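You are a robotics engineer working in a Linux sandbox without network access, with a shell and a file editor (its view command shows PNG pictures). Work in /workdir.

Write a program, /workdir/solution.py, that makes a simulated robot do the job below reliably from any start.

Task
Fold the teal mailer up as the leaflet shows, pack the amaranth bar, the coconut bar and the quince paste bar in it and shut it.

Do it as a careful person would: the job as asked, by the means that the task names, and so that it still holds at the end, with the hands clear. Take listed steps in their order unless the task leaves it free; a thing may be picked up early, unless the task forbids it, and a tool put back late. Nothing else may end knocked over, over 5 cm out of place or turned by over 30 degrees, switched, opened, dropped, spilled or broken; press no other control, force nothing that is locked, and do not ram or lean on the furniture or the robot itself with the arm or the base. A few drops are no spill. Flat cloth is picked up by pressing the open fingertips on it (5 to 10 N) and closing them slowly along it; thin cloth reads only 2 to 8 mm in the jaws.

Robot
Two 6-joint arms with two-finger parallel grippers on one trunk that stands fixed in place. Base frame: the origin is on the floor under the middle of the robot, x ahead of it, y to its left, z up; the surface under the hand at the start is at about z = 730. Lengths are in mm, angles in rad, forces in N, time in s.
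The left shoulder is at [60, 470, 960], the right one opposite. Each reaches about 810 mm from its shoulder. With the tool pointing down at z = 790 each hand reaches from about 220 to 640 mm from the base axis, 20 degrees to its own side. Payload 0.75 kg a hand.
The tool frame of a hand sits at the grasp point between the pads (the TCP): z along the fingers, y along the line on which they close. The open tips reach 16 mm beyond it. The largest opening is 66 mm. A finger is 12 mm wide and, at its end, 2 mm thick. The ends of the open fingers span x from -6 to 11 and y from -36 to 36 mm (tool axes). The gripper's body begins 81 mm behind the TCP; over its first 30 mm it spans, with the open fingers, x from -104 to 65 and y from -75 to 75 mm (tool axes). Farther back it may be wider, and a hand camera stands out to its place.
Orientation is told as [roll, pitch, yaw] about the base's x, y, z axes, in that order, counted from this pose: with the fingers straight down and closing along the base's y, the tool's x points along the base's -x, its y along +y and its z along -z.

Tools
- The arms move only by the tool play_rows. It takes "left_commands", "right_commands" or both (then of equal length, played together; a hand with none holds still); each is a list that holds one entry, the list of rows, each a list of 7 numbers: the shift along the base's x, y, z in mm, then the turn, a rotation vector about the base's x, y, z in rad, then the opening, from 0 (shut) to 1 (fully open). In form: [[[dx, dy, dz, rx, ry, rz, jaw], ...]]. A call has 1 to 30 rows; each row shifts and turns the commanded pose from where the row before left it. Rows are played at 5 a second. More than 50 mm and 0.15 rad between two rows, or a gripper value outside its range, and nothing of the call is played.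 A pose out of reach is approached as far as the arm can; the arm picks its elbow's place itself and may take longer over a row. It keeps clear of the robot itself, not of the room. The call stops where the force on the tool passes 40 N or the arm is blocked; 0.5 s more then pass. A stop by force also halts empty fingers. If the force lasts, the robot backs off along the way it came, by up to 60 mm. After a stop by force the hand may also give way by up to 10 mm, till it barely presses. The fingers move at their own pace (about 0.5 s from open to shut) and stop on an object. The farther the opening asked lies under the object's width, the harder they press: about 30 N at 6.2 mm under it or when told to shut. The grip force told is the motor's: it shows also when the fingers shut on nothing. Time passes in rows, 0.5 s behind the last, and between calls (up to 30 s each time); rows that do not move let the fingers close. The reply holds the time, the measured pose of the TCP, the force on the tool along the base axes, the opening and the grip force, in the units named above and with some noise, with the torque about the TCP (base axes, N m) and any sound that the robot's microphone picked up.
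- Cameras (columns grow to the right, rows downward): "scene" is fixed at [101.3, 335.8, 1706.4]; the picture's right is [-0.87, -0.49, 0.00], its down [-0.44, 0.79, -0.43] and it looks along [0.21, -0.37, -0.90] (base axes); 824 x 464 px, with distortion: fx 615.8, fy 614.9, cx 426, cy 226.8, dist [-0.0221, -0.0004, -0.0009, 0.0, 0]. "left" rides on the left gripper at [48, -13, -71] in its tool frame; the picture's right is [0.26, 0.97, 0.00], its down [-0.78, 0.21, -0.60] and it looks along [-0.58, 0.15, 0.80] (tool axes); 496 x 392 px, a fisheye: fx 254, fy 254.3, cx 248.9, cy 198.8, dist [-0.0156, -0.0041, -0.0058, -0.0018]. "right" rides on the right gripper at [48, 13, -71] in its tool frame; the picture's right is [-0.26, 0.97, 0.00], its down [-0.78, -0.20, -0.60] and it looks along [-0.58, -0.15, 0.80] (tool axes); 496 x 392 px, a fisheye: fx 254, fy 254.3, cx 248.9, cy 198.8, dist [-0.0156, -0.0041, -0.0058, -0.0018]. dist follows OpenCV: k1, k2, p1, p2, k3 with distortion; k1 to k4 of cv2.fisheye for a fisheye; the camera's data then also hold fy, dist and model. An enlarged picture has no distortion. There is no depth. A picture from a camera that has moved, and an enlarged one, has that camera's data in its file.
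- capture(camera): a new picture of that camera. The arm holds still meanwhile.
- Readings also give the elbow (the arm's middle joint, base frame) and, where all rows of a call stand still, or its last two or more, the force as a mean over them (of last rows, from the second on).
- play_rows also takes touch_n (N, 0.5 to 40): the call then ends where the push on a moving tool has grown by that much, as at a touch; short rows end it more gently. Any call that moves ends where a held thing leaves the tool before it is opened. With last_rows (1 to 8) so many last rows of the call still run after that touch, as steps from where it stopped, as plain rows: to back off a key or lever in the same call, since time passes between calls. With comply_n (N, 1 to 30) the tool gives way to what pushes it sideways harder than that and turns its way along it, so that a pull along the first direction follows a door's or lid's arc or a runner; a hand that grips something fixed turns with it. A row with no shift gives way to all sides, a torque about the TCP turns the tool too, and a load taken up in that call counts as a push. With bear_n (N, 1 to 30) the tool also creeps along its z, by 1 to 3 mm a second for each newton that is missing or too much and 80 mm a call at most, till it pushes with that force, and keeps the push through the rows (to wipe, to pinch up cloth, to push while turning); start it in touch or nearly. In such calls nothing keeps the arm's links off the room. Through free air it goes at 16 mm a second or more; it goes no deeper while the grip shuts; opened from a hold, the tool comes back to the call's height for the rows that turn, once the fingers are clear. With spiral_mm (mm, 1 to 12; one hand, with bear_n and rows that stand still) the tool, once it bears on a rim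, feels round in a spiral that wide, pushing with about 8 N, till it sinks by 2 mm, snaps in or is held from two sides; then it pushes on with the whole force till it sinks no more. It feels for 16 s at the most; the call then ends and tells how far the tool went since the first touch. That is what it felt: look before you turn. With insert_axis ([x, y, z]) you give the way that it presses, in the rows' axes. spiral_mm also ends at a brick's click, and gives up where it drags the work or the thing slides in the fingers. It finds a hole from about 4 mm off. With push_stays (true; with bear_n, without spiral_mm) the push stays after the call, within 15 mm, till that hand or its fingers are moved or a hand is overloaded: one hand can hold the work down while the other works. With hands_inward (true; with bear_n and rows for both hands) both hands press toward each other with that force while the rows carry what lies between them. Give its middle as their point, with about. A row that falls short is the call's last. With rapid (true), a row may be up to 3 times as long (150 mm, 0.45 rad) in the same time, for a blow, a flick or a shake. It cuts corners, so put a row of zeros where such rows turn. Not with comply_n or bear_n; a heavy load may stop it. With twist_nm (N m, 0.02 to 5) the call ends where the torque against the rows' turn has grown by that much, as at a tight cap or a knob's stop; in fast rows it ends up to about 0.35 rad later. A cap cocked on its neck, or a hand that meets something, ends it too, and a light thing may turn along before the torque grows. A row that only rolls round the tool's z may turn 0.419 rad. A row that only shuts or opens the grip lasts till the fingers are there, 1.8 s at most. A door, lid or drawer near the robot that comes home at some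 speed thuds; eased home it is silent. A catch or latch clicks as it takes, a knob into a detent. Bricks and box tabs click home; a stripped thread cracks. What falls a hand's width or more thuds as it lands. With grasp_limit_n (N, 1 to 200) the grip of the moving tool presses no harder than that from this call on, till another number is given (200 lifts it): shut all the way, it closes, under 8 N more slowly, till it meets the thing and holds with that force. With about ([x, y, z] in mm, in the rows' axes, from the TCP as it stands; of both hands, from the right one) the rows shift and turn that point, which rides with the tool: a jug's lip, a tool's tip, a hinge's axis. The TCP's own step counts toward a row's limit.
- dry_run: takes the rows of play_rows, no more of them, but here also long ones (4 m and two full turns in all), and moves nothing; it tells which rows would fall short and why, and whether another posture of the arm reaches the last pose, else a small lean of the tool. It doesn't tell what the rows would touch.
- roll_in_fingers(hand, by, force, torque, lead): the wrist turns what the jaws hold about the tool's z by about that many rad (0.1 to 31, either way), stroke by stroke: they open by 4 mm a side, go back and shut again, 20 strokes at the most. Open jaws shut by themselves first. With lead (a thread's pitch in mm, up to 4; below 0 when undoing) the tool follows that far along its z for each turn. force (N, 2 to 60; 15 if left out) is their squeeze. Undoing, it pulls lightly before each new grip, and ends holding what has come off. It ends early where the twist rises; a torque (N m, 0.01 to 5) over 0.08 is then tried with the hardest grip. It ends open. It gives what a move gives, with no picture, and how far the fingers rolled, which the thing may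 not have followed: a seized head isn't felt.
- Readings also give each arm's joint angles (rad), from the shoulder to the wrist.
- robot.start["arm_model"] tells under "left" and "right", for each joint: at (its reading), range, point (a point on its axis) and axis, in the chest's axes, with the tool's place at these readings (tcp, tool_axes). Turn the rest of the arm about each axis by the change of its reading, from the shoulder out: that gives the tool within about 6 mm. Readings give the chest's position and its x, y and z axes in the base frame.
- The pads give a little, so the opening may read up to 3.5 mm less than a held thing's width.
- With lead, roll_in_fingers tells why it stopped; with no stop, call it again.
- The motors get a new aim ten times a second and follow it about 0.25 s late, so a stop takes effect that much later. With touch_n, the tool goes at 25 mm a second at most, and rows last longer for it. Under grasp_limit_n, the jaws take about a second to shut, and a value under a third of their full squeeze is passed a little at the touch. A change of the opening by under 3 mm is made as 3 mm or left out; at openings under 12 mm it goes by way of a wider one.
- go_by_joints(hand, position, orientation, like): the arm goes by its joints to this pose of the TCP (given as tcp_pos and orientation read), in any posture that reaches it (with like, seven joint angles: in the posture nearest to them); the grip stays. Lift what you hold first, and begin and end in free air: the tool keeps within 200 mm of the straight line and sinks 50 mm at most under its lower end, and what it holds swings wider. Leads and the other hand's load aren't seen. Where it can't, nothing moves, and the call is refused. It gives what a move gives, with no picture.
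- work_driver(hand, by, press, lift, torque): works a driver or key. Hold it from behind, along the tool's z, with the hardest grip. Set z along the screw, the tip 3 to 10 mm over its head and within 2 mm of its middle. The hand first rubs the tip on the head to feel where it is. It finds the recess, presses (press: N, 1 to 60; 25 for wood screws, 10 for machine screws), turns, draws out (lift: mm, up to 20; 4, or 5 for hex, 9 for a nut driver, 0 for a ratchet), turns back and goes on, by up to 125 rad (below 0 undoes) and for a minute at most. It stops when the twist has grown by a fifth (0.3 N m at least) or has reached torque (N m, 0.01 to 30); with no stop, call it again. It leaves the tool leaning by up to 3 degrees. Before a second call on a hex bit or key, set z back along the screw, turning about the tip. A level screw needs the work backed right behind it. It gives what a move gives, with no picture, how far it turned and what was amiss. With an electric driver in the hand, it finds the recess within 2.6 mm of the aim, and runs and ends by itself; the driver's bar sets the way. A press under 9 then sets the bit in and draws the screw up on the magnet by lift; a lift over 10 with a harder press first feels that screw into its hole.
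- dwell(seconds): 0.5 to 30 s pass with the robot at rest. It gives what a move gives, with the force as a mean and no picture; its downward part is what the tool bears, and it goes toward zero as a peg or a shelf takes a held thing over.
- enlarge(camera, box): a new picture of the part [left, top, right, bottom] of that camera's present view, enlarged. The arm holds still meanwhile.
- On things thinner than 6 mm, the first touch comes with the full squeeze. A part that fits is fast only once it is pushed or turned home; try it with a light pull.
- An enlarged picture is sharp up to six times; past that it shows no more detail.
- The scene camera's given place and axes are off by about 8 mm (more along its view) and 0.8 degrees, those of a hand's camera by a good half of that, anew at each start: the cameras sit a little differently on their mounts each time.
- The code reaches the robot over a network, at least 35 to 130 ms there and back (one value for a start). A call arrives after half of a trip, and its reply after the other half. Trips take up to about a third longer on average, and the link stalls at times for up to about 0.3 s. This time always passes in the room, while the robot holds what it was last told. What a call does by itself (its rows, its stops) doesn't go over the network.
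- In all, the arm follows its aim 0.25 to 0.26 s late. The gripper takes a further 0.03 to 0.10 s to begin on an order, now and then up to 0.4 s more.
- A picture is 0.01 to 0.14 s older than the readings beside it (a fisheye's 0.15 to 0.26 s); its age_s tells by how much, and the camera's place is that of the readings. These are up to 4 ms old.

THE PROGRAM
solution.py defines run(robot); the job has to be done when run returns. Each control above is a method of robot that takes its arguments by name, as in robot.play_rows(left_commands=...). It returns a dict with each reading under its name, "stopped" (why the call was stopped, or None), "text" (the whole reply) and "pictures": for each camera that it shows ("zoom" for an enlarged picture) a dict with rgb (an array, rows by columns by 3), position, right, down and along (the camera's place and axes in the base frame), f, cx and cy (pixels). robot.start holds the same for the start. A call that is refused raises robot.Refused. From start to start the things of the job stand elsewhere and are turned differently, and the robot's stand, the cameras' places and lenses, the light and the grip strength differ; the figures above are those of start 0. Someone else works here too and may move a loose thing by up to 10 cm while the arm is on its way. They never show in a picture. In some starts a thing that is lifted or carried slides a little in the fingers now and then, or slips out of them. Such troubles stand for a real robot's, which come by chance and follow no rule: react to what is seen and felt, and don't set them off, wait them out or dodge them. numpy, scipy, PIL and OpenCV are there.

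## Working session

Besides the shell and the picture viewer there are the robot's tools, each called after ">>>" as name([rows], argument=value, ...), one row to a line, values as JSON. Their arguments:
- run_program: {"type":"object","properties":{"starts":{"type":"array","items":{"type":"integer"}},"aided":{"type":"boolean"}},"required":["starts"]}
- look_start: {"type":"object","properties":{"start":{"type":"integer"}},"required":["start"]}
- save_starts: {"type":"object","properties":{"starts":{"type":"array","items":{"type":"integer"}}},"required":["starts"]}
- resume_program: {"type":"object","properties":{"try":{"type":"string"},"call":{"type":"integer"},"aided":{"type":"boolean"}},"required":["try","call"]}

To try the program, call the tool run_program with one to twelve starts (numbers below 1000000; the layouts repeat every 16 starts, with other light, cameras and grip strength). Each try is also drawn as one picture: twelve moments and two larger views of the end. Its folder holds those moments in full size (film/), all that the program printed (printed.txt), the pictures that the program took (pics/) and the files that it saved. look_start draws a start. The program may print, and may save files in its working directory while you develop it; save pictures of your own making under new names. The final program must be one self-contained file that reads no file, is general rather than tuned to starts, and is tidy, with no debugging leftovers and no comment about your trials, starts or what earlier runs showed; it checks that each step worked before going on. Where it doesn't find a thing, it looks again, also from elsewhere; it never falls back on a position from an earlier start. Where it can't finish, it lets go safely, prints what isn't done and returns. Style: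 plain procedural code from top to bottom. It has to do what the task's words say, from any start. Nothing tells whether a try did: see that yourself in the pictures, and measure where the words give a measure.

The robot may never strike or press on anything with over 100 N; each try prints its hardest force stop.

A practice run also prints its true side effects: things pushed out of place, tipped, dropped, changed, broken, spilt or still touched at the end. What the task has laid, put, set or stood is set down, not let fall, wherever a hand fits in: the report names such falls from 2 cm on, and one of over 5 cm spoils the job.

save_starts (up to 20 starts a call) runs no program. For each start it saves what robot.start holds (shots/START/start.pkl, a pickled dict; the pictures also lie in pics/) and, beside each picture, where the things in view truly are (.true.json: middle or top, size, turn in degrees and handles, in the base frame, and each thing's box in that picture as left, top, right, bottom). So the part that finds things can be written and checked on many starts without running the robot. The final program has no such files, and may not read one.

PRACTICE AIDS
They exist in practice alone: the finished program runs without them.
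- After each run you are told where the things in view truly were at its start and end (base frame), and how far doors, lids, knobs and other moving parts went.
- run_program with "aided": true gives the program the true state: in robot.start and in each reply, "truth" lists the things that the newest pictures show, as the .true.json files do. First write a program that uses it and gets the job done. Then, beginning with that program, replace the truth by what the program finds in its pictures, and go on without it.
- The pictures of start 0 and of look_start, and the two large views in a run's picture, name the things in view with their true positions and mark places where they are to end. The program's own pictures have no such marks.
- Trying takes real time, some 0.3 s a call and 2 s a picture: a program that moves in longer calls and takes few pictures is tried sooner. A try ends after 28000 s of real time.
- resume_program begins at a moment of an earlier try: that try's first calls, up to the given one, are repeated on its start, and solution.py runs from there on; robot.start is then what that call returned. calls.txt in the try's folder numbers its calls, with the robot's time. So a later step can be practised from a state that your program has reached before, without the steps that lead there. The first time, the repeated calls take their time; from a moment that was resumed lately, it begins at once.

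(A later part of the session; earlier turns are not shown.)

```bash
cd /workdir; cat src/c_see.py src/d_track.py
```

```text
# ---------------------------------------------------------------- pictures

def project(picture, points, camera):
    """Pixels of points, for a camera pose (place, axes) given in the points' frame."""
    q = (np.atleast_2d(points) - camera[0]) @ camera[1]
    model, k = picture.get('model'), picture.get('dist')
    if model == 'fisheye':
        off = np.hypot(q[:, 0], q[:, 1]) + 1e-9
        angle = np.arctan2(off, q[:, 2])
        x, y = q[:, :2].T * angle * np.polyval([*k[3::-1], 1], angle ** 2) / off
    else:
        x, y = q[:, :2].T / np.maximum(q[:, 2], 1e-3)
        if model is not None:
            r2 = np.minimum(x * x + y * y, 2)
            gain = 1 + r2 * (k[0] + r2 * (k[1] + r2 * k[4]))
            x, y = (x * gain + 2 * k[2] * x * y + k[3] * (r2 + 2 * x * x),
                    y * gain + k[2] * (r2 + 2 * y * y) + 2 * k[3] * x * y)
    return np.column_stack([picture['f'] * x + picture['cx'], picture.get('fy', picture['f']) * y + picture['cy']])


def told_camera(picture):
    axes = np.column_stack([picture['right'], picture['down'], picture['along']]).astype(float)
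    u, _, v = np.linalg.svd(axes)
    return np.array(picture['position'], float), u @ v


def sample(image, pixels):
    """Values of a one-channel image at pixels of any shape; nan outside it."""
    flat = pixels.reshape(-1, pixels.shape[-2], 2).astype(np.float32)
    values = cv2.remap(image, flat[..., 0], flat[..., 1], cv2.INTER_LINEAR, borderValue=float('nan'))
    return values.reshape(pixels.shape[:-1])


def arm_parts(hand, tip, turn, joints, width):
    """Clouds of points whose hulls enclose an arm: the fingers, the hand's body, the forearm and the upper arm."""
    def block(xs, ys, zs):
        return np.array([(x, y, z) for x in xs for y in ys for z in zs], float)

    def finger(side, ups):
        return np.vstack([block(np.linspace(-3 - .34 * up, 10 + .21 * up + 5 * (up > 50), 3),
                                side * (width / 2 + np.linspace(-1, min(2.5 + .41 * up, 25), 3)), [TIP[2] + 1 - up])
                          for up in ups])

    parts = [finger(side, ups) for side in (1, -1) for ups in ((0, 25, 50), (56, 70, 90))]
    body = [block((-25, 25), (-80, 80), (-100, -70)), block((-118, 68), (-32, 32), (-140, -68)),
            block((-38, 38), (-38, 38), (-205, -135))]
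    ball = block(*[(-45, 45)] * 3)
    wrist, elbow = tip - turn @ (TIP + 200 * UP), shoulder(hand) + about_z(-SIDE[hand] * joints[0]) @ about_y(joints[1]) @ LINKS[1]
    return ([(part - TIP) @ turn.T + tip for part in parts + body]
            + [np.vstack([ball + wrist, ball + elbow]), np.vstack([ball + elbow, ball + shoulder(hand)])])


def prepare(picture, camera, hiding):
    """Add per pixel the amounts of teal and of warm colour, their shares of the brightness,
    and how far the view is free of the `hiding` clouds."""
    image = cv2.GaussianBlur(picture['rgb'].astype(np.float32), (0, 0), .6)
    grey = (image.min(2) > .8 * image.max(2)) & (image.min(2) > 70) & (image.max(2) < 235)
    cast = np.median(image[grey], 0) if grey.sum() > 2000 else np.ones(3, np.float32)
    r, g, b = picture['channels'] = cv2.split(image * cast.mean() / cast)
    picture['teal'] = .6 * g + .4 * b - r, (np.minimum(g, 1.15 * b) - r) / (g + 25)
    picture['warm'] = r - np.minimum(g, b), 1.5 * (r - np.minimum(g, b)) / (r + 25)
    picture['free'] = free = np.full(r.shape, 9999, np.float32)
    for distance, cloud in sorted(((np.linalg.norm(cloud - camera[0], axis=1).min(), cloud) for cloud in hiding),
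                                  key=lambda pair: -pair[0]):
        cloud = (cloud[:, None] + cloud[None]).reshape(-1, 3) / 2
        ahead = (cloud - camera[0]) @ camera[1][:, 2] > .15 * np.linalg.norm(cloud - camera[0], axis=1)
        if ahead.sum() > 2:
            hull = cv2.convexHull(np.round(project(picture, cloud[ahead], camera)).astype(np.int32))
            cv2.fillConvexPoly(free, hull, float(distance))
    if picture.get('model') == 'fisheye':
        rows, columns = np.indices(r.shape)
        free[np.hypot(columns - picture['cx'], rows - picture['cy']) > .485 * r.shape[1]] = 0
    return picture


def edge_points(angles, chosen=slice(None)):
    """The sample points on the panels' rims, in the mailer's frame, and the rims' directions."""
    turns, shifts = (np.array(part)[EDGE_PANEL[chosen]] for part in zip(*panel_frames(angles).values()))
    return np.einsum('nij,nj->ni', turns, EDGE_POINT[chosen]) + shifts, np.einsum('nij,nj->ni', turns, EDGE_ALONG[chosen])


def first_hits(eye, points, angles):
    """For rays from the eye through points: how far the card is (1 at the point), and whether it is teal there."""
    nearest, teal = np.full(len(points), np.inf), np.zeros(len(points), bool)
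    for panel, (turn, shift) in zip(PANELS.values(), panel_frames(angles).values()):
        source, rays = (eye - shift) @ turn, (points - eye) @ turn + 1e-9
        face = (np.clip(source[2], -HALF_CARD, HALF_CARD) - source[2]) / rays[:, 2]
        face[~inside(panel.outline, source[:2] + face[:, None] * rays[:, :2]) | (face <= 0)] = np.inf
        starts, steps = panel.outline - source[:2], np.roll(panel.outline, -1, 0) - panel.outline
        skew = rays[:, :1] * steps[:, 1] - rays[:, 1:2] * steps[:, 0]
        rim = (starts[:, 0] * steps[:, 1] - starts[:, 1] * steps[:, 0]) / skew
        share = (starts[:, 0] * rays[:, 1:2] - starts[:, 1] * rays[:, :1]) / skew
        rim[(np.abs(share - .5) > .5) | (np.abs(source[2] + rim * rays[:, 2:]) > HALF_CARD) | (rim <= 0)] = np.inf
        reach = np.minimum(face, rim.min(1))
        teal = np.where(reach < nearest, (face == reach) | panel.creased[rim.argmin(1)], teal)
        nearest = np.minimum(nearest, reach)
    return nearest, teal


def edge_pixels(picture, camera, angles):
    """For the rim points where teal is seen to end: their numbers, pixels, outward directions and pixels per mm."""
    points, along = edge_points(angles)
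    pixels, distance = project(picture, points, camera), np.linalg.norm(points - camera[0], axis=1)
    chosen = np.flatnonzero((sample(picture['free'], pixels[None])[0] > distance) & ((points - camera[0]) @ camera[1][:, 2] > 10))
    points, along, pixels, distance = points[chosen], along[chosen], pixels[chosen], distance[chosen]
    aside = np.cross((points - camera[0]) / distance[:, None], along)
    lengthwise = np.linalg.norm(aside, axis=1)
    aside /= lengthwise[:, None] + 1e-9
    reach, teal = (part.reshape(4, -1) for part in first_hits(
        camera[0], np.vstack([points + way * aside for way in (-1.8, -.4, .4, 1.8)]), angles))
    usable = ((teal[0] == teal[1]) & (teal[1] != teal[2]) & (teal[2] == teal[3]) & (lengthwise > .3)
              & (np.abs(reach[1:3] - 1).min(0) * distance < 6))
    tangent = project(picture, points + along, camera) - pixels
    across = np.column_stack([tangent[:, 1], -tangent[:, 0]]) / (np.linalg.norm(tangent, axis=1)[:, None] + 1e-9)
    across *= np.sign(((project(picture, points + aside, camera) - pixels) * across).sum(1) * (teal[1] - .5))[:, None]
    return chosen[usable], pixels[usable], across[usable], picture['f'] / distance[usable]


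def find_edges(colour, pixels, outward, reach):
    """From each pixel, the way along `outward` to where a colour ends; nan if not within `reach` pixels."""
    steps = np.arange(-np.ceil(reach.max()) - 3, np.ceil(reach.max()) + 3.1, .5)
    probes = pixels[:, None] + outward[:, None] * steps[None, :, None]
    amount, share = (sample(image, probes) for image in colour)
    middle = steps[5:-5]
    fall = np.nan_to_num(amount[:, 3:-7] - amount[:, 7:-3]) / (np.nan_to_num(amount[:, :-10]).clip(0) + 20)
    good = (share[:, :-10] > .2) & (np.minimum(share[:, 10:], share[:, 8:-2]) < .6 * share[:, :-10])
    score = np.where(good & (np.abs(middle) < reach[:, None] + .5), fall * np.exp(-.35 * (middle / reach[:, None]) ** 2), 0)
    best, rows = np.clip(score.argmax(1), 1, len(middle) - 2), np.arange(len(pixels))
    before, peak, after = fall[rows, best - 1], fall[rows, best], fall[rows, best + 1]
    fine = np.clip(.5 * (before - after) / np.minimum(before - 2 * peak + after, -1e-6), -1, 1)
    return np.where(score.max(1) > .12, middle[best] + .5 * fine, np.nan)


def support(picture, camera, angles, missing):
    """How well the picture shows the outline that these crease angles give; a point not found counts as `missing`."""
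    chosen, pixels, outward, scale = edge_pixels(picture, camera, angles)
    if not len(chosen):
        return 0
    ways = find_edges(picture['teal'], pixels, outward, np.clip(3 * scale, 2.5, 45))
    return np.nan_to_num(1 / (1 + (ways / scale / 2) ** 2), nan=missing).sum()


def fit_outline(picture, camera, angles, spread, loose=None, reaches=(12, 8, 5, 3, 2, 1.5), pivot=(0, 0, 0)):
    """Refine a camera's pose in the mailer's frame, and the crease angles named in `loose`.

    `spread` tells how far the pose may be off (shifts in mm, turns about `pivot` in rad) and
    `loose` the same for angles. Gives the pose, the angles, the number of outline points that
    fit, and their share of those that should be seen."""
    names, pivot = list(loose or {}), np.asarray(pivot, float)
    spread = np.array([*spread, *[loose[name] for name in names]], float)
    nudges = np.diag([.02] * 3 + [1e-4] * 3 + [.02] * len(names))

    def state(x):
        turn = turn_by(x[3:6])
        return ((pivot + turn @ (camera[0] - pivot) + x[:3], turn @ camera[1]),
                {**angles, **{name: angles.get(name, 0) + change for name, change in zip(names, x[6:])}})

    def misses(x):
        pose, folded = state(x)
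        return ((project(picture, edge_points(folded, chosen)[0], pose) - targets) * outward).sum(1) / noise

    x, fitting, expected = np.zeros(len(spread)), 0, 1
    for reach in reaches:
        chosen, pixels, outward, scale = edge_pixels(picture, *state(x))
        if len(chosen) < 8:
            break
        ways, expected = find_edges(picture['teal'], pixels, outward, np.clip(reach * scale, 2.5, 45)), len(chosen)
        targets = pixels + outward * np.nan_to_num(ways)[:, None]
        found = ~np.isnan(ways) & (sample(picture['free'], (targets + 2 * outward)[None])[0] > picture['f'] / scale)
        chosen, targets, outward, noise = chosen[found], targets[found], outward[found], np.hypot(.6, .5 * scale[found])
        if len(chosen) < 8:
            break
        for _ in range(3):
            miss = misses(x)
            slopes = np.column_stack([(misses(x + nudge) - miss) / nudge.sum() for nudge in nudges])
            weight = .3 / (1 + (miss / max(reach / 2.5, .8)) ** 2)
            information = (slopes.T * weight) @ slopes + np.diag(spread ** -2)
            x = x - np.linalg.solve(information, (slopes.T * weight) @ miss + x / spread ** 2)
        fitting = int((np.abs(misses(x)) < 1.2).sum())
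    return *state(x), fitting, fitting / expected


# The fingers as the hand's camera sees them: outline points in the tool frame and their directions.

def finger_outline(width):
    points, directions = [], []
    for side in (1, -1):
        face = width / 2 - .08
        for a in np.linspace(2, 36, 18):
            points.append([8.5 + .209 * a, side * (face + .99 + .408 * a), TIP[2] - a])
            directions.append([.209, side * .408, -1])
        for a in np.linspace(.15, .85, 7):
            points.append([8.5 - 10.05 * a, side * face, TIP[2]])
            directions.append([1, 0, 0])
        for a in np.linspace(2, 44, 18):
            points.append([-1.55 - .339 * a, side * (face + .088 * a), TIP[2] - a])
            directions.append([.339, -side * .088, 1])
    return np.array(points), np.array(directions)


def measure_mount(hand, picture):
    """Where the hand's camera really sits in the tool frame, from the open fingers in its picture."""
    place, turn = read_pose(hand)
    told = told_camera(picture)
    nominal = ((told[0] - place) @ turn, turn.T @ told[1])
    points, directions = finger_outline(world.reply[hand + '_width'])

    def mount(x):
        return nominal[0] + x[:3], turn_by(x[3:]) @ nominal[1]

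    def outline(x):
        pixels = project(picture, points, mount(x))
        tangent = project(picture, points + .1 * directions, mount(x)) - pixels
        across = np.column_stack([tangent[:, 1], -tangent[:, 0]]) / np.linalg.norm(tangent, axis=1)[:, None]
        middles = np.repeat(pixels.reshape(2, -1, 2).mean(1), len(points) // 2, 0)
        return pixels, across * np.sign(((pixels - middles) * across).sum(1))[:, None]

    def contrast(x):
        pixels, out = outline(x)
        return np.nansum(np.clip(sample(shade, pixels + 3 * out) - sample(shade, pixels - 3 * out), -.5, .5))

    bright = cv2.GaussianBlur(picture['rgb'].astype(np.float32), (0, 0), .6).max(2)
    shade, sideways = np.log(bright + 30), np.arange(-10, 10.1, 1.25)
    x = max((np.r_[nominal[1] @ [a, b, c], 0, 0, 0] for a in sideways for b in sideways for c in (-9, -4.5, 0, 4.5, 9)),
            key=contrast)
    for reach in (7, 4, 2, 2):
        pixels, out = outline(x)
        steps = np.arange(-reach - 1, reach + 1.1, .25)
        values = sample(bright, pixels[:, None] + out[:, None] * steps[None, :, None])
        rise = np.nan_to_num(values[:, 4:] - values[:, :-4])
        targets, clear = pixels + out * steps[2:-2][rise.argmax(1), None], rise.max(1) > 8
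        x = least_squares(lambda x: np.r_[((project(picture, points, mount(x)) - targets) * out).sum(1) * clear,
                                          x / [8, 8, 8, .008, .008, .008]],
                          x, loss='cauchy', f_scale=max(.7, reach / 5), x_scale=[1, 1, 1, .005, .005, .005]).x
    return mount(x)


# ---------------------------------------------------------------- keeping track of the mailer

TABLE = 730.
GRID_STEP = 4.
GRID = np.stack(np.meshgrid(np.arange(-100, 1000, GRID_STEP), np.arange(-800, 600, GRID_STEP), indexing='ij'), -1)


def from_above(image, picture, camera, height):
    """An image laid out on the level plane at this height, one value per grid cell."""
    points = np.column_stack([GRID.reshape(-1, 2), np.full(GRID[..., 0].size, height)])
    pixels = project(picture, points, camera)
    pixels[(points - camera[0]) @ camera[1][:, 2] < 20] = -9
    return sample(image, pixels.reshape(GRID.shape))


def search_mailer(picture, camera, turns, radius):
    """The place whose outline covers the teal best, within `radius` of the present one, and how well."""
    teal = from_above(np.where(picture['free'] < 9999, np.nan, picture['teal'][1]), picture, camera, box.centre[2])
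    evidence = np.where(np.isnan(teal), 0, np.where(teal > .22, 1, -.5)).astype(np.float32)
    far = np.linalg.norm(GRID - box.centre[:2], axis=2) > radius
    frames, eye, best = panel_frames(box.angles), camera[0] - box.centre, (-np.inf,)
    for change in turns:
        turn, shape = about_z(change) @ box.turn, np.zeros((161, 161), np.uint8)
        for name, panel in PANELS.items():
            corners = (np.pad(panel.outline, ((0, 0), (0, 1))) @ frames[name][0].T + frames[name][1]) @ turn.T
            shadow = corners + (corners - eye) * corners[:, 2:] / (eye[2] - corners[:, 2:])
            cv2.fillPoly(shape, [np.round((shadow[:, 1::-1] / GRID_STEP + 80) * 16).astype(np.int32)], 1, shift=4)
        pattern = 2. * shape - cv2.dilate(shape, np.ones((11, 11), np.uint8))
        match = np.where(far, -np.inf, cv2.filter2D(evidence, -1, pattern.astype(np.float32), borderType=0))
        cell = np.unravel_index(match.argmax(), match.shape)
        if match[cell] > best[0]:
            best = (match[cell], np.array([*GRID[cell], box.centre[2]]), turn, match[cell] / shape.sum())
    return best[1:]


def in_box_frame(camera):
    return in_box(camera[0]), box.turn.T @ camera[1]


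def hiding_parts(viewer=None):
    """The parts of the arms that can be in a camera's way; for a hand's own camera, only its fingers."""
    return [part for hand in SIDE for part in arm_parts(
        hand, *tip_pose(hand), read_joints(hand), world.reply[hand + '_width'])[:4 if hand == viewer else None]]


def scene_view():
    return prepare(world.robot.capture(camera='scene')['pictures']['scene'], world.scene_camera, hiding_parts())


def scene_zoom(points, margin):
    """An enlarged scene picture of these points and `margin` mm around them."""
    picture = world.scene_picture
    height, width = picture['rgb'].shape[:2]
    pixels = project(picture, points, world.scene_camera)
    room = margin * picture['f'] / np.linalg.norm(np.mean(points, 0) - world.scene_camera[0])
    low, high = pixels.min(0) - room, pixels.max(0) + room
    half = np.array([width, height]) / 2 * np.clip(((high - low) / [width, height]).max(), 1 / 6, .99)
    middle = np.clip((low + high) / 2, half, [width, height] - half)
    area = [float(v) for v in (*(middle - half), *(middle + half))]
    return prepare(world.robot.enlarge(camera='scene', box=area)['pictures']['zoom'], world.scene_camera, hiding_parts())


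def mailer_zoom(margin=25):
    return scene_zoom(edge_points(box.angles)[0] @ box.turn.T + box.centre, margin)


def set_box_by(seen, camera):
    """Put the mailer where a camera, seen at this pose in its frame, says."""
    box.turn = about_z(heading(camera[1] @ seen[1].T))
    box.centre = np.array([*(camera[0] - box.turn @ seen[0])[:2], box.centre[2]])


def doubts(spread=4):
    """How far each crease that has been bent and is not locked may be from the angle that it is thought to have."""
    return {name: spread for name in PANELS if name in box.angles and name not in box.locked}


def best_choice(picture, camera, angles, choices, missing=-.5, lead=0):
    """The crease angles changed by the choice that the picture supports best, if it is better by `lead`."""
    return max([(support(picture, camera, angles, missing) + lead, angles)]
               + [(support(picture, camera, {**angles, **choice}, missing), {**angles, **choice}) for choice in choices],
               key=lambda pair: pair[0])[1]


def find_again(radius, turn, creases=()):
    """Find the mailer with the scene camera, if it may be so many mm and degrees off, and these creases at any angle."""
    box.centre, box.turn, _ = search_mailer(scene_view(), world.scene_camera, np.radians(np.arange(-turn, turn + 1, 3)), radius)
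    picture = mailer_zoom()
    seen, angles = fit_outline(picture, in_box_frame(world.scene_camera), box.angles, (6, 6, .01, 1e-5, 1e-5, .05), doubts())[:2]
    for name in creases:
        box.angles[name] = best_choice(picture, seen, angles, [{name: angle} for angle in range(-50, 111, 5)], 0, 12)[name]
        angles[name] = box.angles[name]
    set_box_by(seen, world.scene_camera)


def hand_view(hand):
    """A picture from the hand's camera at rest, and where that camera is thought to be."""
    time.sleep(.25)
    picture = world.robot.capture(camera=hand)['pictures'][hand]
    if not hasattr(arms[hand], 'mount'):
        arms[hand].mount = measure_mount(hand, picture)
    hiding = hiding_parts(hand)
    if hand == LEFT and world.carried:
        tip, turn = tip_pose(hand)
        level = about_z(heading(turn))
        hiding.append(tip + np.array([(x, y, z) for x in (-54, 54) for y in (-21, 21) for z in (-8, 15)]) @ level.T)
    return prepare(picture, hand_camera(hand), hiding), hand_camera(hand)


def hand_camera(hand):
    (tip, turn), mount = tip_pose(hand), arms[hand].mount
    return tip + turn @ (mount[0] - TIP), turn @ mount[1]


def tip_by_camera(hand, camera):
    mount = arms[hand].mount
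    turn = camera[1] @ mount[1].T
    return camera[0] - turn @ (mount[0] - TIP), turn


def sighting_misses(hand, sightings, errors):
    misses = [errors / ERROR_SPREAD]
    for joints, seen_tip, seen_turn in sightings:
        tip, turn = tip_at(hand, joints, errors)
        misses += [(tip - seen_tip) / 1.5, turn_of(turn @ seen_turn.T) / .008]
    return np.concatenate(misses)


def look(hand, choices=()):
    """Measure with the hand's camera where the mailer lies beside its fingertips, and its crease angles.

    `choices` lists what some of these angles may be. If the outline fits badly, the mailer and
    then its creases are sought in a wider range. Gives the picture."""
    arms[hand].offset = np.zeros(3)
    picture, camera = hand_view(hand)
    tip, fits = in_box(tip_pose(hand)[0]), []

    def fit(seen, angles):
        return fit_outline(picture, seen, angles, (4, 4, 2, .012, .012, .025), doubts(), pivot=tip)

    for far, loose in ((0, 0), (15, .1), (6, 12)):
        seen, angles = in_box_frame(camera), box.angles
        if far:
            seen, angles = fit_outline(picture, seen, angles, (far, far, 2, .005, .005, far / 200), doubts(loose),
                                       reaches=(26, 20, 14), pivot=tip)[:2]
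        if choices:
            angles = best_choice(picture, *fit(seen, angles)[:2], choices)
        fits.append(fit(seen, angles))
        looked(hand, *fits[-1][2:], tip_by_camera(hand, fits[-1][0])[0] - tip, fits[-1][1])  #D
        if fits[-1][3] > .75:
            break
    seen, angles, fitting, share = max(fits, key=lambda fit: fit[2] * fit[3])
    if fitting < 20 or share < .55:
        raise Amiss(f'the {hand} camera does not see the mailer as it should lie')
    box.angles, box.turn = angles, about_z(heading(camera[1] @ seen[1].T))
    shift = tip_pose(hand)[0] - at(*tip_by_camera(hand, seen)[0])
    box.centre, arms[hand].offset = box.centre + shift * [1, 1, 0], -shift * UP
    return picture


def measure(hand, crease, low, high, step=4):
    box.angles.setdefault(crease, 0)
    look(hand, [{crease: angle} for angle in range(low, high + 1, step)])
    return box.angles[crease]


# ---------------------------------------------------------------- getting ready

def aside(hand):
    return np.array([350., 290 * SIDE[hand] - 30, 960]), DOWN


def stand_aside(*hands, jaw=None):
    travel_both({hand: (*aside(hand), jaw) for hand in hands or SIDE})


def begin(robot):
    world.robot, world.reply, world.clicks = robot, robot.start, 0
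    world.holder, world.carried, world.set_on, world.packed = None, None, {}, []
    world.bar_points = np.zeros((0, 3))
    world.scene_picture = robot.start['pictures']['scene']
    world.scene_camera = told_camera(world.scene_picture)
    box.centre, box.turn, box.angles = np.array([400, -100, TABLE + HALF_CARD]), np.eye(3), {}
    box.locked = set()
    for hand, arm in arms.items():
        arm.errors, arm.offset = np.zeros(12), np.zeros(3)
        arm.extra_leads = np.zeros((2, 6)) + [0, -.0066, .001, .001, -.001, 0]
        arm.jaw, arm.turn = .95, DOWN
        command_outright(hand, joints_for(hand, *aside(hand)))


def find_blank():
    """Find the flat blank in the scene picture; gives that camera's pose in the blank's frame."""
    box.centre, box.turn, quality = search_mailer(scene_view(), world.scene_camera, np.radians(np.arange(0, 360, 4)), 500)
    if quality < .35:
        raise Amiss('the flat mailer is not to be seen')
    picture, seen = mailer_zoom(40), in_box_frame(world.scene_camera)
    seen = fit_outline(picture, seen, {}, (20, 20, 12, .005, .005, .05), reaches=(20, 14, 9, 6))[0]
    return fit_outline(picture, seen, {}, (20, 20, 12, .012, .012, .05))[0]


def survey():
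    """Look at the flat blank from several poses; that gives its place, the arms' errors and the scene camera's."""
    scene_seen, sightings = find_blank(), {hand: [] for hand in SIDE}
    middle = np.array([np.clip(box.centre[0], 330, 380), np.clip(box.centre[1], -110, -40), box.centre[2]])
    for hand, side in SIDE.items():
        for place, lean, spin in (((40, 70, 150), 18, 0), ((10, 20, 100), 35, -55), ((60, 50, 110), 25, 35)):
            travel(hand, middle + np.multiply(place, (1, side, 1)), leaning(lean, 100 * side, 180 + spin * side))
            picture, camera = hand_view(hand)
            centre, turn, _ = search_mailer(picture, camera, np.radians(np.arange(-10, 11, 2.5)), 70)
            seen = (camera[0] - centre) @ turn, turn.T @ camera[1]
            seen = fit_outline(picture, seen, {}, (15, 15, 12, .06, .06, .06), reaches=(25, 18, 12, 8))[0]
            seen, _, fitting, share = fit_outline(picture, seen, {}, (15, 15, 12, .06, .06, .06))
            if fitting >= 50 and share >= .6:
                sightings[hand].append((read_joints(hand), *tip_by_camera(hand, seen)))
        stand_aside(hand)
        if not sightings[hand]:
            raise Amiss(f'the {hand} camera does not see the mailer')
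    before, after = (project(world.scene_picture, EDGE_POINT, seen) for seen in (scene_seen, find_blank()))
    note('survey moved px', np.abs(after - before).max().round(2))  #D
    if np.abs(after - before).max() > 3:
        raise Amiss('the mailer has moved meanwhile')

    def placed(x, hand):
        return [(joints, x[:3] + about_z(x[3]) @ tip, about_z(x[3]) @ turn) for joints, tip, turn in sightings[hand]]

    def misses(x):
        return np.concatenate([[(x[2] - TABLE - HALF_CARD) / 3]] + [
            sighting_misses(hand, placed(x, hand), errors) for hand, errors in zip(SIDE, x[4:].reshape(2, -1))])

    x = least_squares(misses, np.r_[box.centre, heading(box.turn), np.zeros(24)], loss='soft_l1',
                      x_scale=np.r_[5, 5, 5, .02, ERROR_SPREAD, ERROR_SPREAD]).x
    box.centre, box.turn = x[:3], about_z(x[3])
    world.scene_camera = at(*scene_seen[0]), box.turn @ scene_seen[1]
    for hand, errors in zip(SIDE, x[4:].reshape(2, -1)):
        arms[hand].errors = errors
```

```bash
cd /workdir; cat src/e_drag.py src/f_fold.py
```

```text
# ---------------------------------------------------------------- moving the mailer on the table

FACING = -np.pi / 2                             # the lid points away from the robot
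PLATFORM = 262.                                 # nearer than this the hands meet the robot's platform
# Where the mailer has to lie for the hands to reach it: x, y and yaw.
TUCK_PLACE = np.array([287, -60, FACING])
FRONT_PLACE = np.array([386, -58, FACING])
EAR_PLACE = np.array([368, -52, FACING])
SIDE_PLACES = {LEFT: np.array([372, -64, FACING + .04]), RIGHT: np.array([376, 42, FACING - .05])}
LID_PLACE = np.array([376, 38, FACING])
PACK_PLACE = np.array([375, -42, FACING])
SIDE_SPOTS = [(-178, 30), (178, 30), (-113, 30), (113, 30)]
FLAT_SPOTS = [(-178, 0), (178, 0), (-113, 0), (113, 0), (-100, 80), (100, 80), (0, 236), (0, 160), (-50, -82), (50, -82), (0, 0)]


def in_easy_reach(hand, tip, turn):
    try:
        return joints_for(hand, tip, turn)[1] < SHOULDER_STOP - .05
    except Amiss:
        return False


def is_clear(parts, tip, turn, obstacles):
    """Whether these parts of a hand at this pose hold none of the obstacles' points."""
    near = (obstacles - tip) @ turn + TIP
    return not any(((near > low) & (near < high)).all(1).any() for low, high in parts)


def pressing_turn(hand, tips):
    """The least outward lean at which the hand reaches all these places and passes the bars; None if there is none."""
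    for lean in (18, 24, 30, 36):
        turn = leaning(lean, 100 * SIDE[hand], 180 - 40 * SIDE[hand])
        if (all(tip[0] > PLATFORM + 15 and in_easy_reach(hand, tip, turn) for tip in tips[[0, len(tips) // 2, -1]])
                and all(is_clear(HAND_BODY, tip, turn, world.bar_points) for tip in tips)):
            return turn
    return None


def drag_plan(centre, angle, spots):
    """For each hand a spot to press, its way and the hand's turn, to slide the mailer to a new place."""
    parts = np.linspace(0, 1, int(max(np.linalg.norm(centre - box.centre) / 9, abs(angle) / .05)) + 2)
    ways = [np.array([box.centre + (centre - box.centre) * part + about_z(angle * part) @ box.turn @ [*spot, 0]
                      for part in parts]) for spot in spots]
    usable = {hand: [(way, turn) for way in ways for turn in [pressing_turn(hand, way)] if turn is not None]
              for hand in SIDE}
    pairs = [(np.linalg.norm(a[0][0] - b[0][0]), {LEFT: a, RIGHT: b}) for a in usable[LEFT] for b in usable[RIGHT]
             if (a[0] - b[0])[:, 1].min() > 110 and np.linalg.norm(a[0][0] - b[0][0]) > 175]
    return max(pairs, key=lambda pair: pair[0])[1] if pairs else None


def drag(plan):
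    """Press the fingertips on their spots and lead them along their ways."""
    travel_both({hand: (way[0] + 45 * UP, turn, 0) for hand, (way, turn) in plan.items()})
    play({hand: rows_to(hand, way[0] + 3 * UP, step=12) + rows_to(hand, push=-4 * UP) for hand, (way, _) in plan.items()})
    rows = {}
    for hand, (way, _) in plan.items():
        arms[hand].offset = arms[hand].offset + (way[0][2] - tip_pose(hand)[0][2]) * UP
        steps = np.diff(way, axis=0)
        pulls = 6 * steps / (np.linalg.norm(steps, axis=1)[:, None] + 2 / len(steps))
        rows[hand] = rows_to(hand, way[0], push=-12 * UP, step=40) + [
            row for tip, pull in zip(way[1:], pulls) for row in rows_to(hand, tip, push=pull - 12 * UP, step=40)]
    play(rows)
    for hand, (way, _) in plan.items(): note('   drag', hand[0], 'way', np.round(way[-1] - way[0])[:2], 'lag', np.round(tip_pose(hand)[0] - way[-1]), 'F', np.round(world.reply[hand + '_ft_force']), 'spot', np.round(in_box(way[0])[:2]))  #D
    play({hand: rows_to(hand, push=np.zeros(3)) + rows_to(hand, way[-1] + 60 * UP, step=20) for hand, (way, _) in plan.items()})
    for hand in SIDE:
        arms[hand].offset = np.zeros(3)


def off_place(place):
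    """The shift and the turn that bring the mailer to this place."""
    return np.append(place[:2] - box.centre[:2], 0), (place[2] - heading(box.turn) + np.pi) % (2 * np.pi) - np.pi


def lies_at(place, near, square):
    shift, angle = off_place(place)
    return np.linalg.norm(shift) < near and abs(angle) < np.radians(square)


def slide_to(place, spots):
    """Unless it lies there, slide the mailer to this place with a fingertip of each hand on it."""
    if lies_at(place, 12, 4):
        return
    for _ in range(8):
        shift, angle = off_place(place)
        for turned, shifted in ((1, 1.06), (.5, .5), (.33, .33), (.2, .5), (.3, 0), (0, .5), (.15, 0)):
            centre = box.centre + shifted * shift - [0, 18 * (abs(angle) > .5), 0]      # turning, it keeps off the bars
            plan = drag_plan(centre, turned * angle, spots) if abs(turned * angle) < 1 else None
            if plan:
                break
        else:
            raise Amiss('the mailer lies where the hands can not slide it')
        drag(plan)
        box.centre, box.turn = centre, about_z(turned * angle) @ box.turn
        stand_aside()
        find_again(130, 30)
        tell(f'dragged {turned} {shifted}')  #D
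        if lies_at(place, 9, 3):
            return
    raise Amiss('the mailer does not slide to the working place')


# ---------------------------------------------------------------- fingers on panels

def toe(turn, jaw):
    """From between the fingers' ends to the lowest corner of the lower finger."""
    corners = np.array([(x, y * (jaw * OPENING / 2 + .5), 0) for x in (-5, 5) for y in (-1, 1)]) @ turn.T
    weights = np.exp(2 * (corners[:, 2].min() - corners[:, 2]))
    return weights @ corners / weights.sum()


def hold(hand, spot, turn, force):
    """Press the shut fingertips on a flat part of the mailer."""
    travel(hand, at(*own(hand, *spot)) - 95 * turn[:, 2], turn, 0)
    look(hand)
    point = at(*own(hand, *spot, HALF_CARD))
    place_tip(hand, point - 9 * turn[:, 2], tries=1)
    touch_down(hand, point - toe(turn, 0), force)


def panel_axes(panel, angles):
    """The directions from a panel's crease to its far edge, and out of its inner face."""
    frame = box.turn @ panel_frames({**box.angles, **angles})[panel][0]
    return frame @ np.cross(UP, PANELS[panel].axis), frame[:, 2]


def toe_to_edge(hand, panel, edge, force):
    """Set the lower finger on the table outside an edge and slide it in till it pushes on the edge."""
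    arm, out = arms[hand], box.turn @ np.cross(UP, PANELS[panel].axis)
    reach, foot = toe(arm.turn, arm.jaw), np.array([*on_panel(panel, edge)[:2], table_height()])
    place_tip(hand, foot + 8 * out + 8 * UP - reach)
    arm.offset = arm.offset + (foot[2] - reach[2] - touch_down(hand, foot + 8 * out - reach, 2.5)) * UP
    play({hand: rows_to(hand, push=-6 * UP) + rows_to(hand, foot - reach, push=-2.5 * out - 6 * UP, step=4)
          + rows_to(hand, push=-force * out - 6 * UP)})


def prise(hand, creases, panel, edge, top, force):
    """Push on a flat panel's edge and carry it up; once it has slipped off, it stays a little raised."""
    toe_to_edge(hand, panel, edge, force)
    reach, rows = toe(arms[hand].turn, arms[hand].jaw), []
    for part in np.linspace(0, 1, 7)[1:]:
        angles = {crease: part * top / len(creases) for crease in creases}
        tip, (out, normal) = on_panel(panel, edge, angles) - reach, panel_axes(panel, angles)
        rows += rows_to(hand, tip, push=force * (.2 * part * normal - (1 + .3 * part) * out), step=6)
    play({hand: rows})
    shot(hand, 'prising')  #D
    move(hand, tip + 12 * (out - normal), push=np.zeros(3), step=14)
    shot(hand, 'prised')  #D


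def behind(hand, panel, edge, angles, depth):
    """Where the fingertips are when the lower finger reaches `depth` behind a panel's edge."""
    arm, (out, normal) = arms[hand], panel_axes(panel, angles)
    along = out * (arm.turn[:, 2] @ out) + normal * (arm.turn[:, 2] @ normal)
    point = on_panel(panel, edge, angles) + depth * (unit(along) if along @ normal < 0 else -out)
    return np.array([*point[:2], max(point[2], box.centre[2] + 1)]) - toe(arm.turn, arm.jaw)


def beside(hand, panel, edge, depth, gap):
    """The same for the panel as it is, but `gap` farther out."""
    return behind(hand, panel, edge, {}, depth) + gap * box.turn @ np.cross(UP, PANELS[panel].axis)


def swing(hand, panel, edge, poses, depths, force, step):
    """Lead the lower finger behind a panel's edge through these sets of crease angles."""
    play({hand: [row for angles, depth in zip(poses, np.broadcast_to(depths, len(poses)))
                 for row in rows_to(hand, behind(hand, panel, edge, angles, depth),
                                    push=force * panel_axes(panel, angles)[1], step=step)]})


def touching(panel, point, angles, turn, gap=0, fingers=(-1, 1)):
    """Where a finger's end is, or both shut, when it lies against a panel's outside and ends over this point."""
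    edges = np.array([(x, side * y, -up) for up in range(0, 64, 3) for side in fingers
                      for x in (-5 - .339 * up, 5 + .209 * up) for y in (.088 * up, 1 + .408 * up)])
    edges = edges @ turn.T @ box.turn @ panel_frames({**box.angles, **angles})[panel][0] + point
    over = edges[inside(PANELS[panel].outline, edges), 2]
    return on_panel(panel, point - (over.max(initial=0) + HALF_CARD + gap) * UP, angles)


# ---------------------------------------------------------------- the tuck flap, the front and the back

SPRING_BACK = .62                               # how much of a farther bend stays in a crease


def survey_edge(panel, edge, gap, height, crease, low, high, step):
    """Bring the right hand over a panel's edge, on its outside, and measure a crease from there."""
    place_tip(RIGHT, beside(RIGHT, panel, edge, 0, gap) + height * UP, tries=1, step=20)
    return measure(RIGHT, crease, low, high, step)


def crease_flap(name, edge, turn_at, prising, top, seconds, wanted):
    """With the right hand, prise a flap up and bend it over till it stays at the wanted angle."""
    travel(RIGHT, on_panel(name, prising[0]) + 50 * UP - toe(turn_at(0), 1), turn_at(0), 1)
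    angle = measure(RIGHT, name, 0, 100)
    for _ in range(8):
        if angle > wanted - 6:
            return
        if angle < 7:
            prise(RIGHT, [name], name, *prising)
            box.angles[name] = 10
            angle = survey_edge(name, edge, 12, 45, name, 0, 40, 2)
            continue
        arms[RIGHT].turn = turn_at(angle)
        if angle < 12:
            toe_to_edge(RIGHT, name, edge, 4)
        else:
            place_tip(RIGHT, beside(RIGHT, name, edge, 12, 8), tries=1)
        for part in np.array_split(np.linspace(angle + 8, top, 14), 2):
            arms[RIGHT].turn = turn_at(part[0])
            swing(RIGHT, name, edge, [{name: stop} for stop in part], 12, 4, 9)
        shot(RIGHT, 'bent')  #D
        wait(seconds)
        swing(RIGHT, name, edge - 2 * UP, [{name: stop} for stop in np.linspace(top - 10, wanted - 18, 6)], 10, 0, 14)
        lift(RIGHT, 45)
        box.angles[name] = wanted
        angle = measure(RIGHT, name, 0, 100)
        if angle > wanted / 2:
            top = min(top + (wanted - angle) / SPRING_BACK, 175)
    if angle < wanted - 6:
        raise Amiss(f'the {name} flap does not stay up')


def crease_tuck():
    """Crease the tuck flap to just under square: so it will press on the front wall and hold the lid shut."""
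    slide_to(TUCK_PLACE, FLAT_SPOTS)
    hold(LEFT, (-14, 133), tool(LEFT, 34, -20, -120), 16)
    turn, edge = tool(RIGHT, 28, 0, 180, (8, 90)), np.array([42, 262.9, -HALF_CARD])
    crease_flap('tuck', edge, lambda angle: turn, (edge - (19, 0, 0), 44, 9), 138, .5, 74)
    lift(LEFT, 40)


def lift_back():
    """Bend the back wall so far that the lid's end stays off the table."""
    slide_to(TUCK_PLACE, SIDE_SPOTS + [(0, 0)])
    hold(LEFT, (25, -4), tool(LEFT, 25, 0, -150), 14)
    turn, edge = tool(RIGHT, 25, 0, 180, (18, 90)), np.array([30, 211.4, -HALF_CARD])
    travel(RIGHT, on_panel('lid', edge) + box.turn @ [0, 26, 68] - toe(turn, 1), turn, 1)
    look(RIGHT)
    if box.angles.get('back', 0) < 4:
        prise(RIGHT, ['back'], 'lid', edge, 38, 4)
        box.angles['back'] = 7
    first = survey_edge('lid', edge, 20, 68, 'back', 0, 30, 2)
    move(RIGHT, beside(RIGHT, 'lid', edge, 0, 18), beside(RIGHT, 'lid', edge, 18, 14), step=14)
    angles = np.interp(range(9), [0, 4, 8], [first, first + 20, 70])
    swing(RIGHT, 'lid', edge, [{'back': angle, 'lid': min(10, angle - first)} for angle in angles], 18, 1.5, 14)
    shot(RIGHT, 'bent')  #D
    swing(RIGHT, 'lid', edge, [{'back': angle} for angle in (60, 50, 42)], 18, 0, 25)
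    lift(RIGHT, 50)
    box.angles['back'] = 26
    if measure(RIGHT, 'back', 0, 50, 2) < 17:
        raise Amiss('the back wall has not come up')
    lift(LEFT, 70)
    stand_aside()


def raise_front():
    slide_to(FRONT_PLACE, SIDE_SPOTS)
    hold(LEFT, (25, 35), tool(LEFT, 28, 15, -150), 15)
    move(LEFT, push=box.turn @ [0, -6, -15])
    edge = np.array([42, -110.1, -HALF_CARD])

    def turn_at(angle):
        return tool(RIGHT, 8, 0, 0, (14 if angle < 70 else 19, -90))

    crease_flap('front', edge, turn_at, (edge - (64, 0, 0), 42, 17), 138, 30, 85)
    lift(LEFT, 90)


def bend_back(turn, jaw, top, seconds):
    """Get the right hand behind the lid's end, lead it over till the back wall is at this angle, and let it return."""
    edge, first, lid = np.array([15, 211.4, -HALF_CARD]), box.angles['back'], box.angles.get('lid', 0)
    move(RIGHT, turn=turn, jaw=jaw)
    start = beside(RIGHT, 'lid', edge, 18, 15 - 7 * jaw)
    place_tip(RIGHT, start - 65 * turn[:, 2], tries=1)
    place_tip(RIGHT, start, tries=1)
    angles = np.linspace(first, top, int((top - first) / 8))
    swing(RIGHT, 'lid', edge, [{'back': angle, 'lid': lid + min(10, (angle - first) / 3)} for angle in angles],
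          np.interp(angles, [60, 110], [17, 26]), 1.5, 14)
    shot(RIGHT, 'bent')  #D
    for _ in range(2):
        wait(seconds / 2)
    rest = SPRING_BACK * (top - 14)
    swing(RIGHT, 'lid', edge - 2 * UP, [{'back': angle} for angle in np.linspace(top - 3, rest + 3, 6)], 18, 0, 20)
    lift(RIGHT, 60)
    box.angles.update(back=rest, lid=max(lid, (top - 100) / 5))
    return measure(RIGHT, 'back', 20, 110, 3)


def raise_back():
    """Only a single finger gets behind the low lid; higher up, the tuck flap would jam between open fingers."""
    slide_to(EAR_PLACE, SIDE_SPOTS)
    hold(LEFT, (125, -10), tool(LEFT, 40, 0, 0), 14)
    turn = tool(RIGHT, 41, 0, 0, (8, 90))
    travel(RIGHT, at(110, 60, 190), turn, 1)
    travel(RIGHT, on_panel('lid', (15, 211, 0)) + box.turn @ [0, -25, -10] - 70 * turn[:, 2], turn)
    look(RIGHT)
    if box.angles['back'] < 42:
        bend_back(turn, 1, 92, 6)
    for top in (146, 151, 156):
        if bend_back(tool(RIGHT, 45, 0, 0, (8, 90)), 0, top, 40) > 72:
            stand_aside(RIGHT)
            lift(LEFT, 90)
            return
    raise Amiss('the back wall does not stay up')
```

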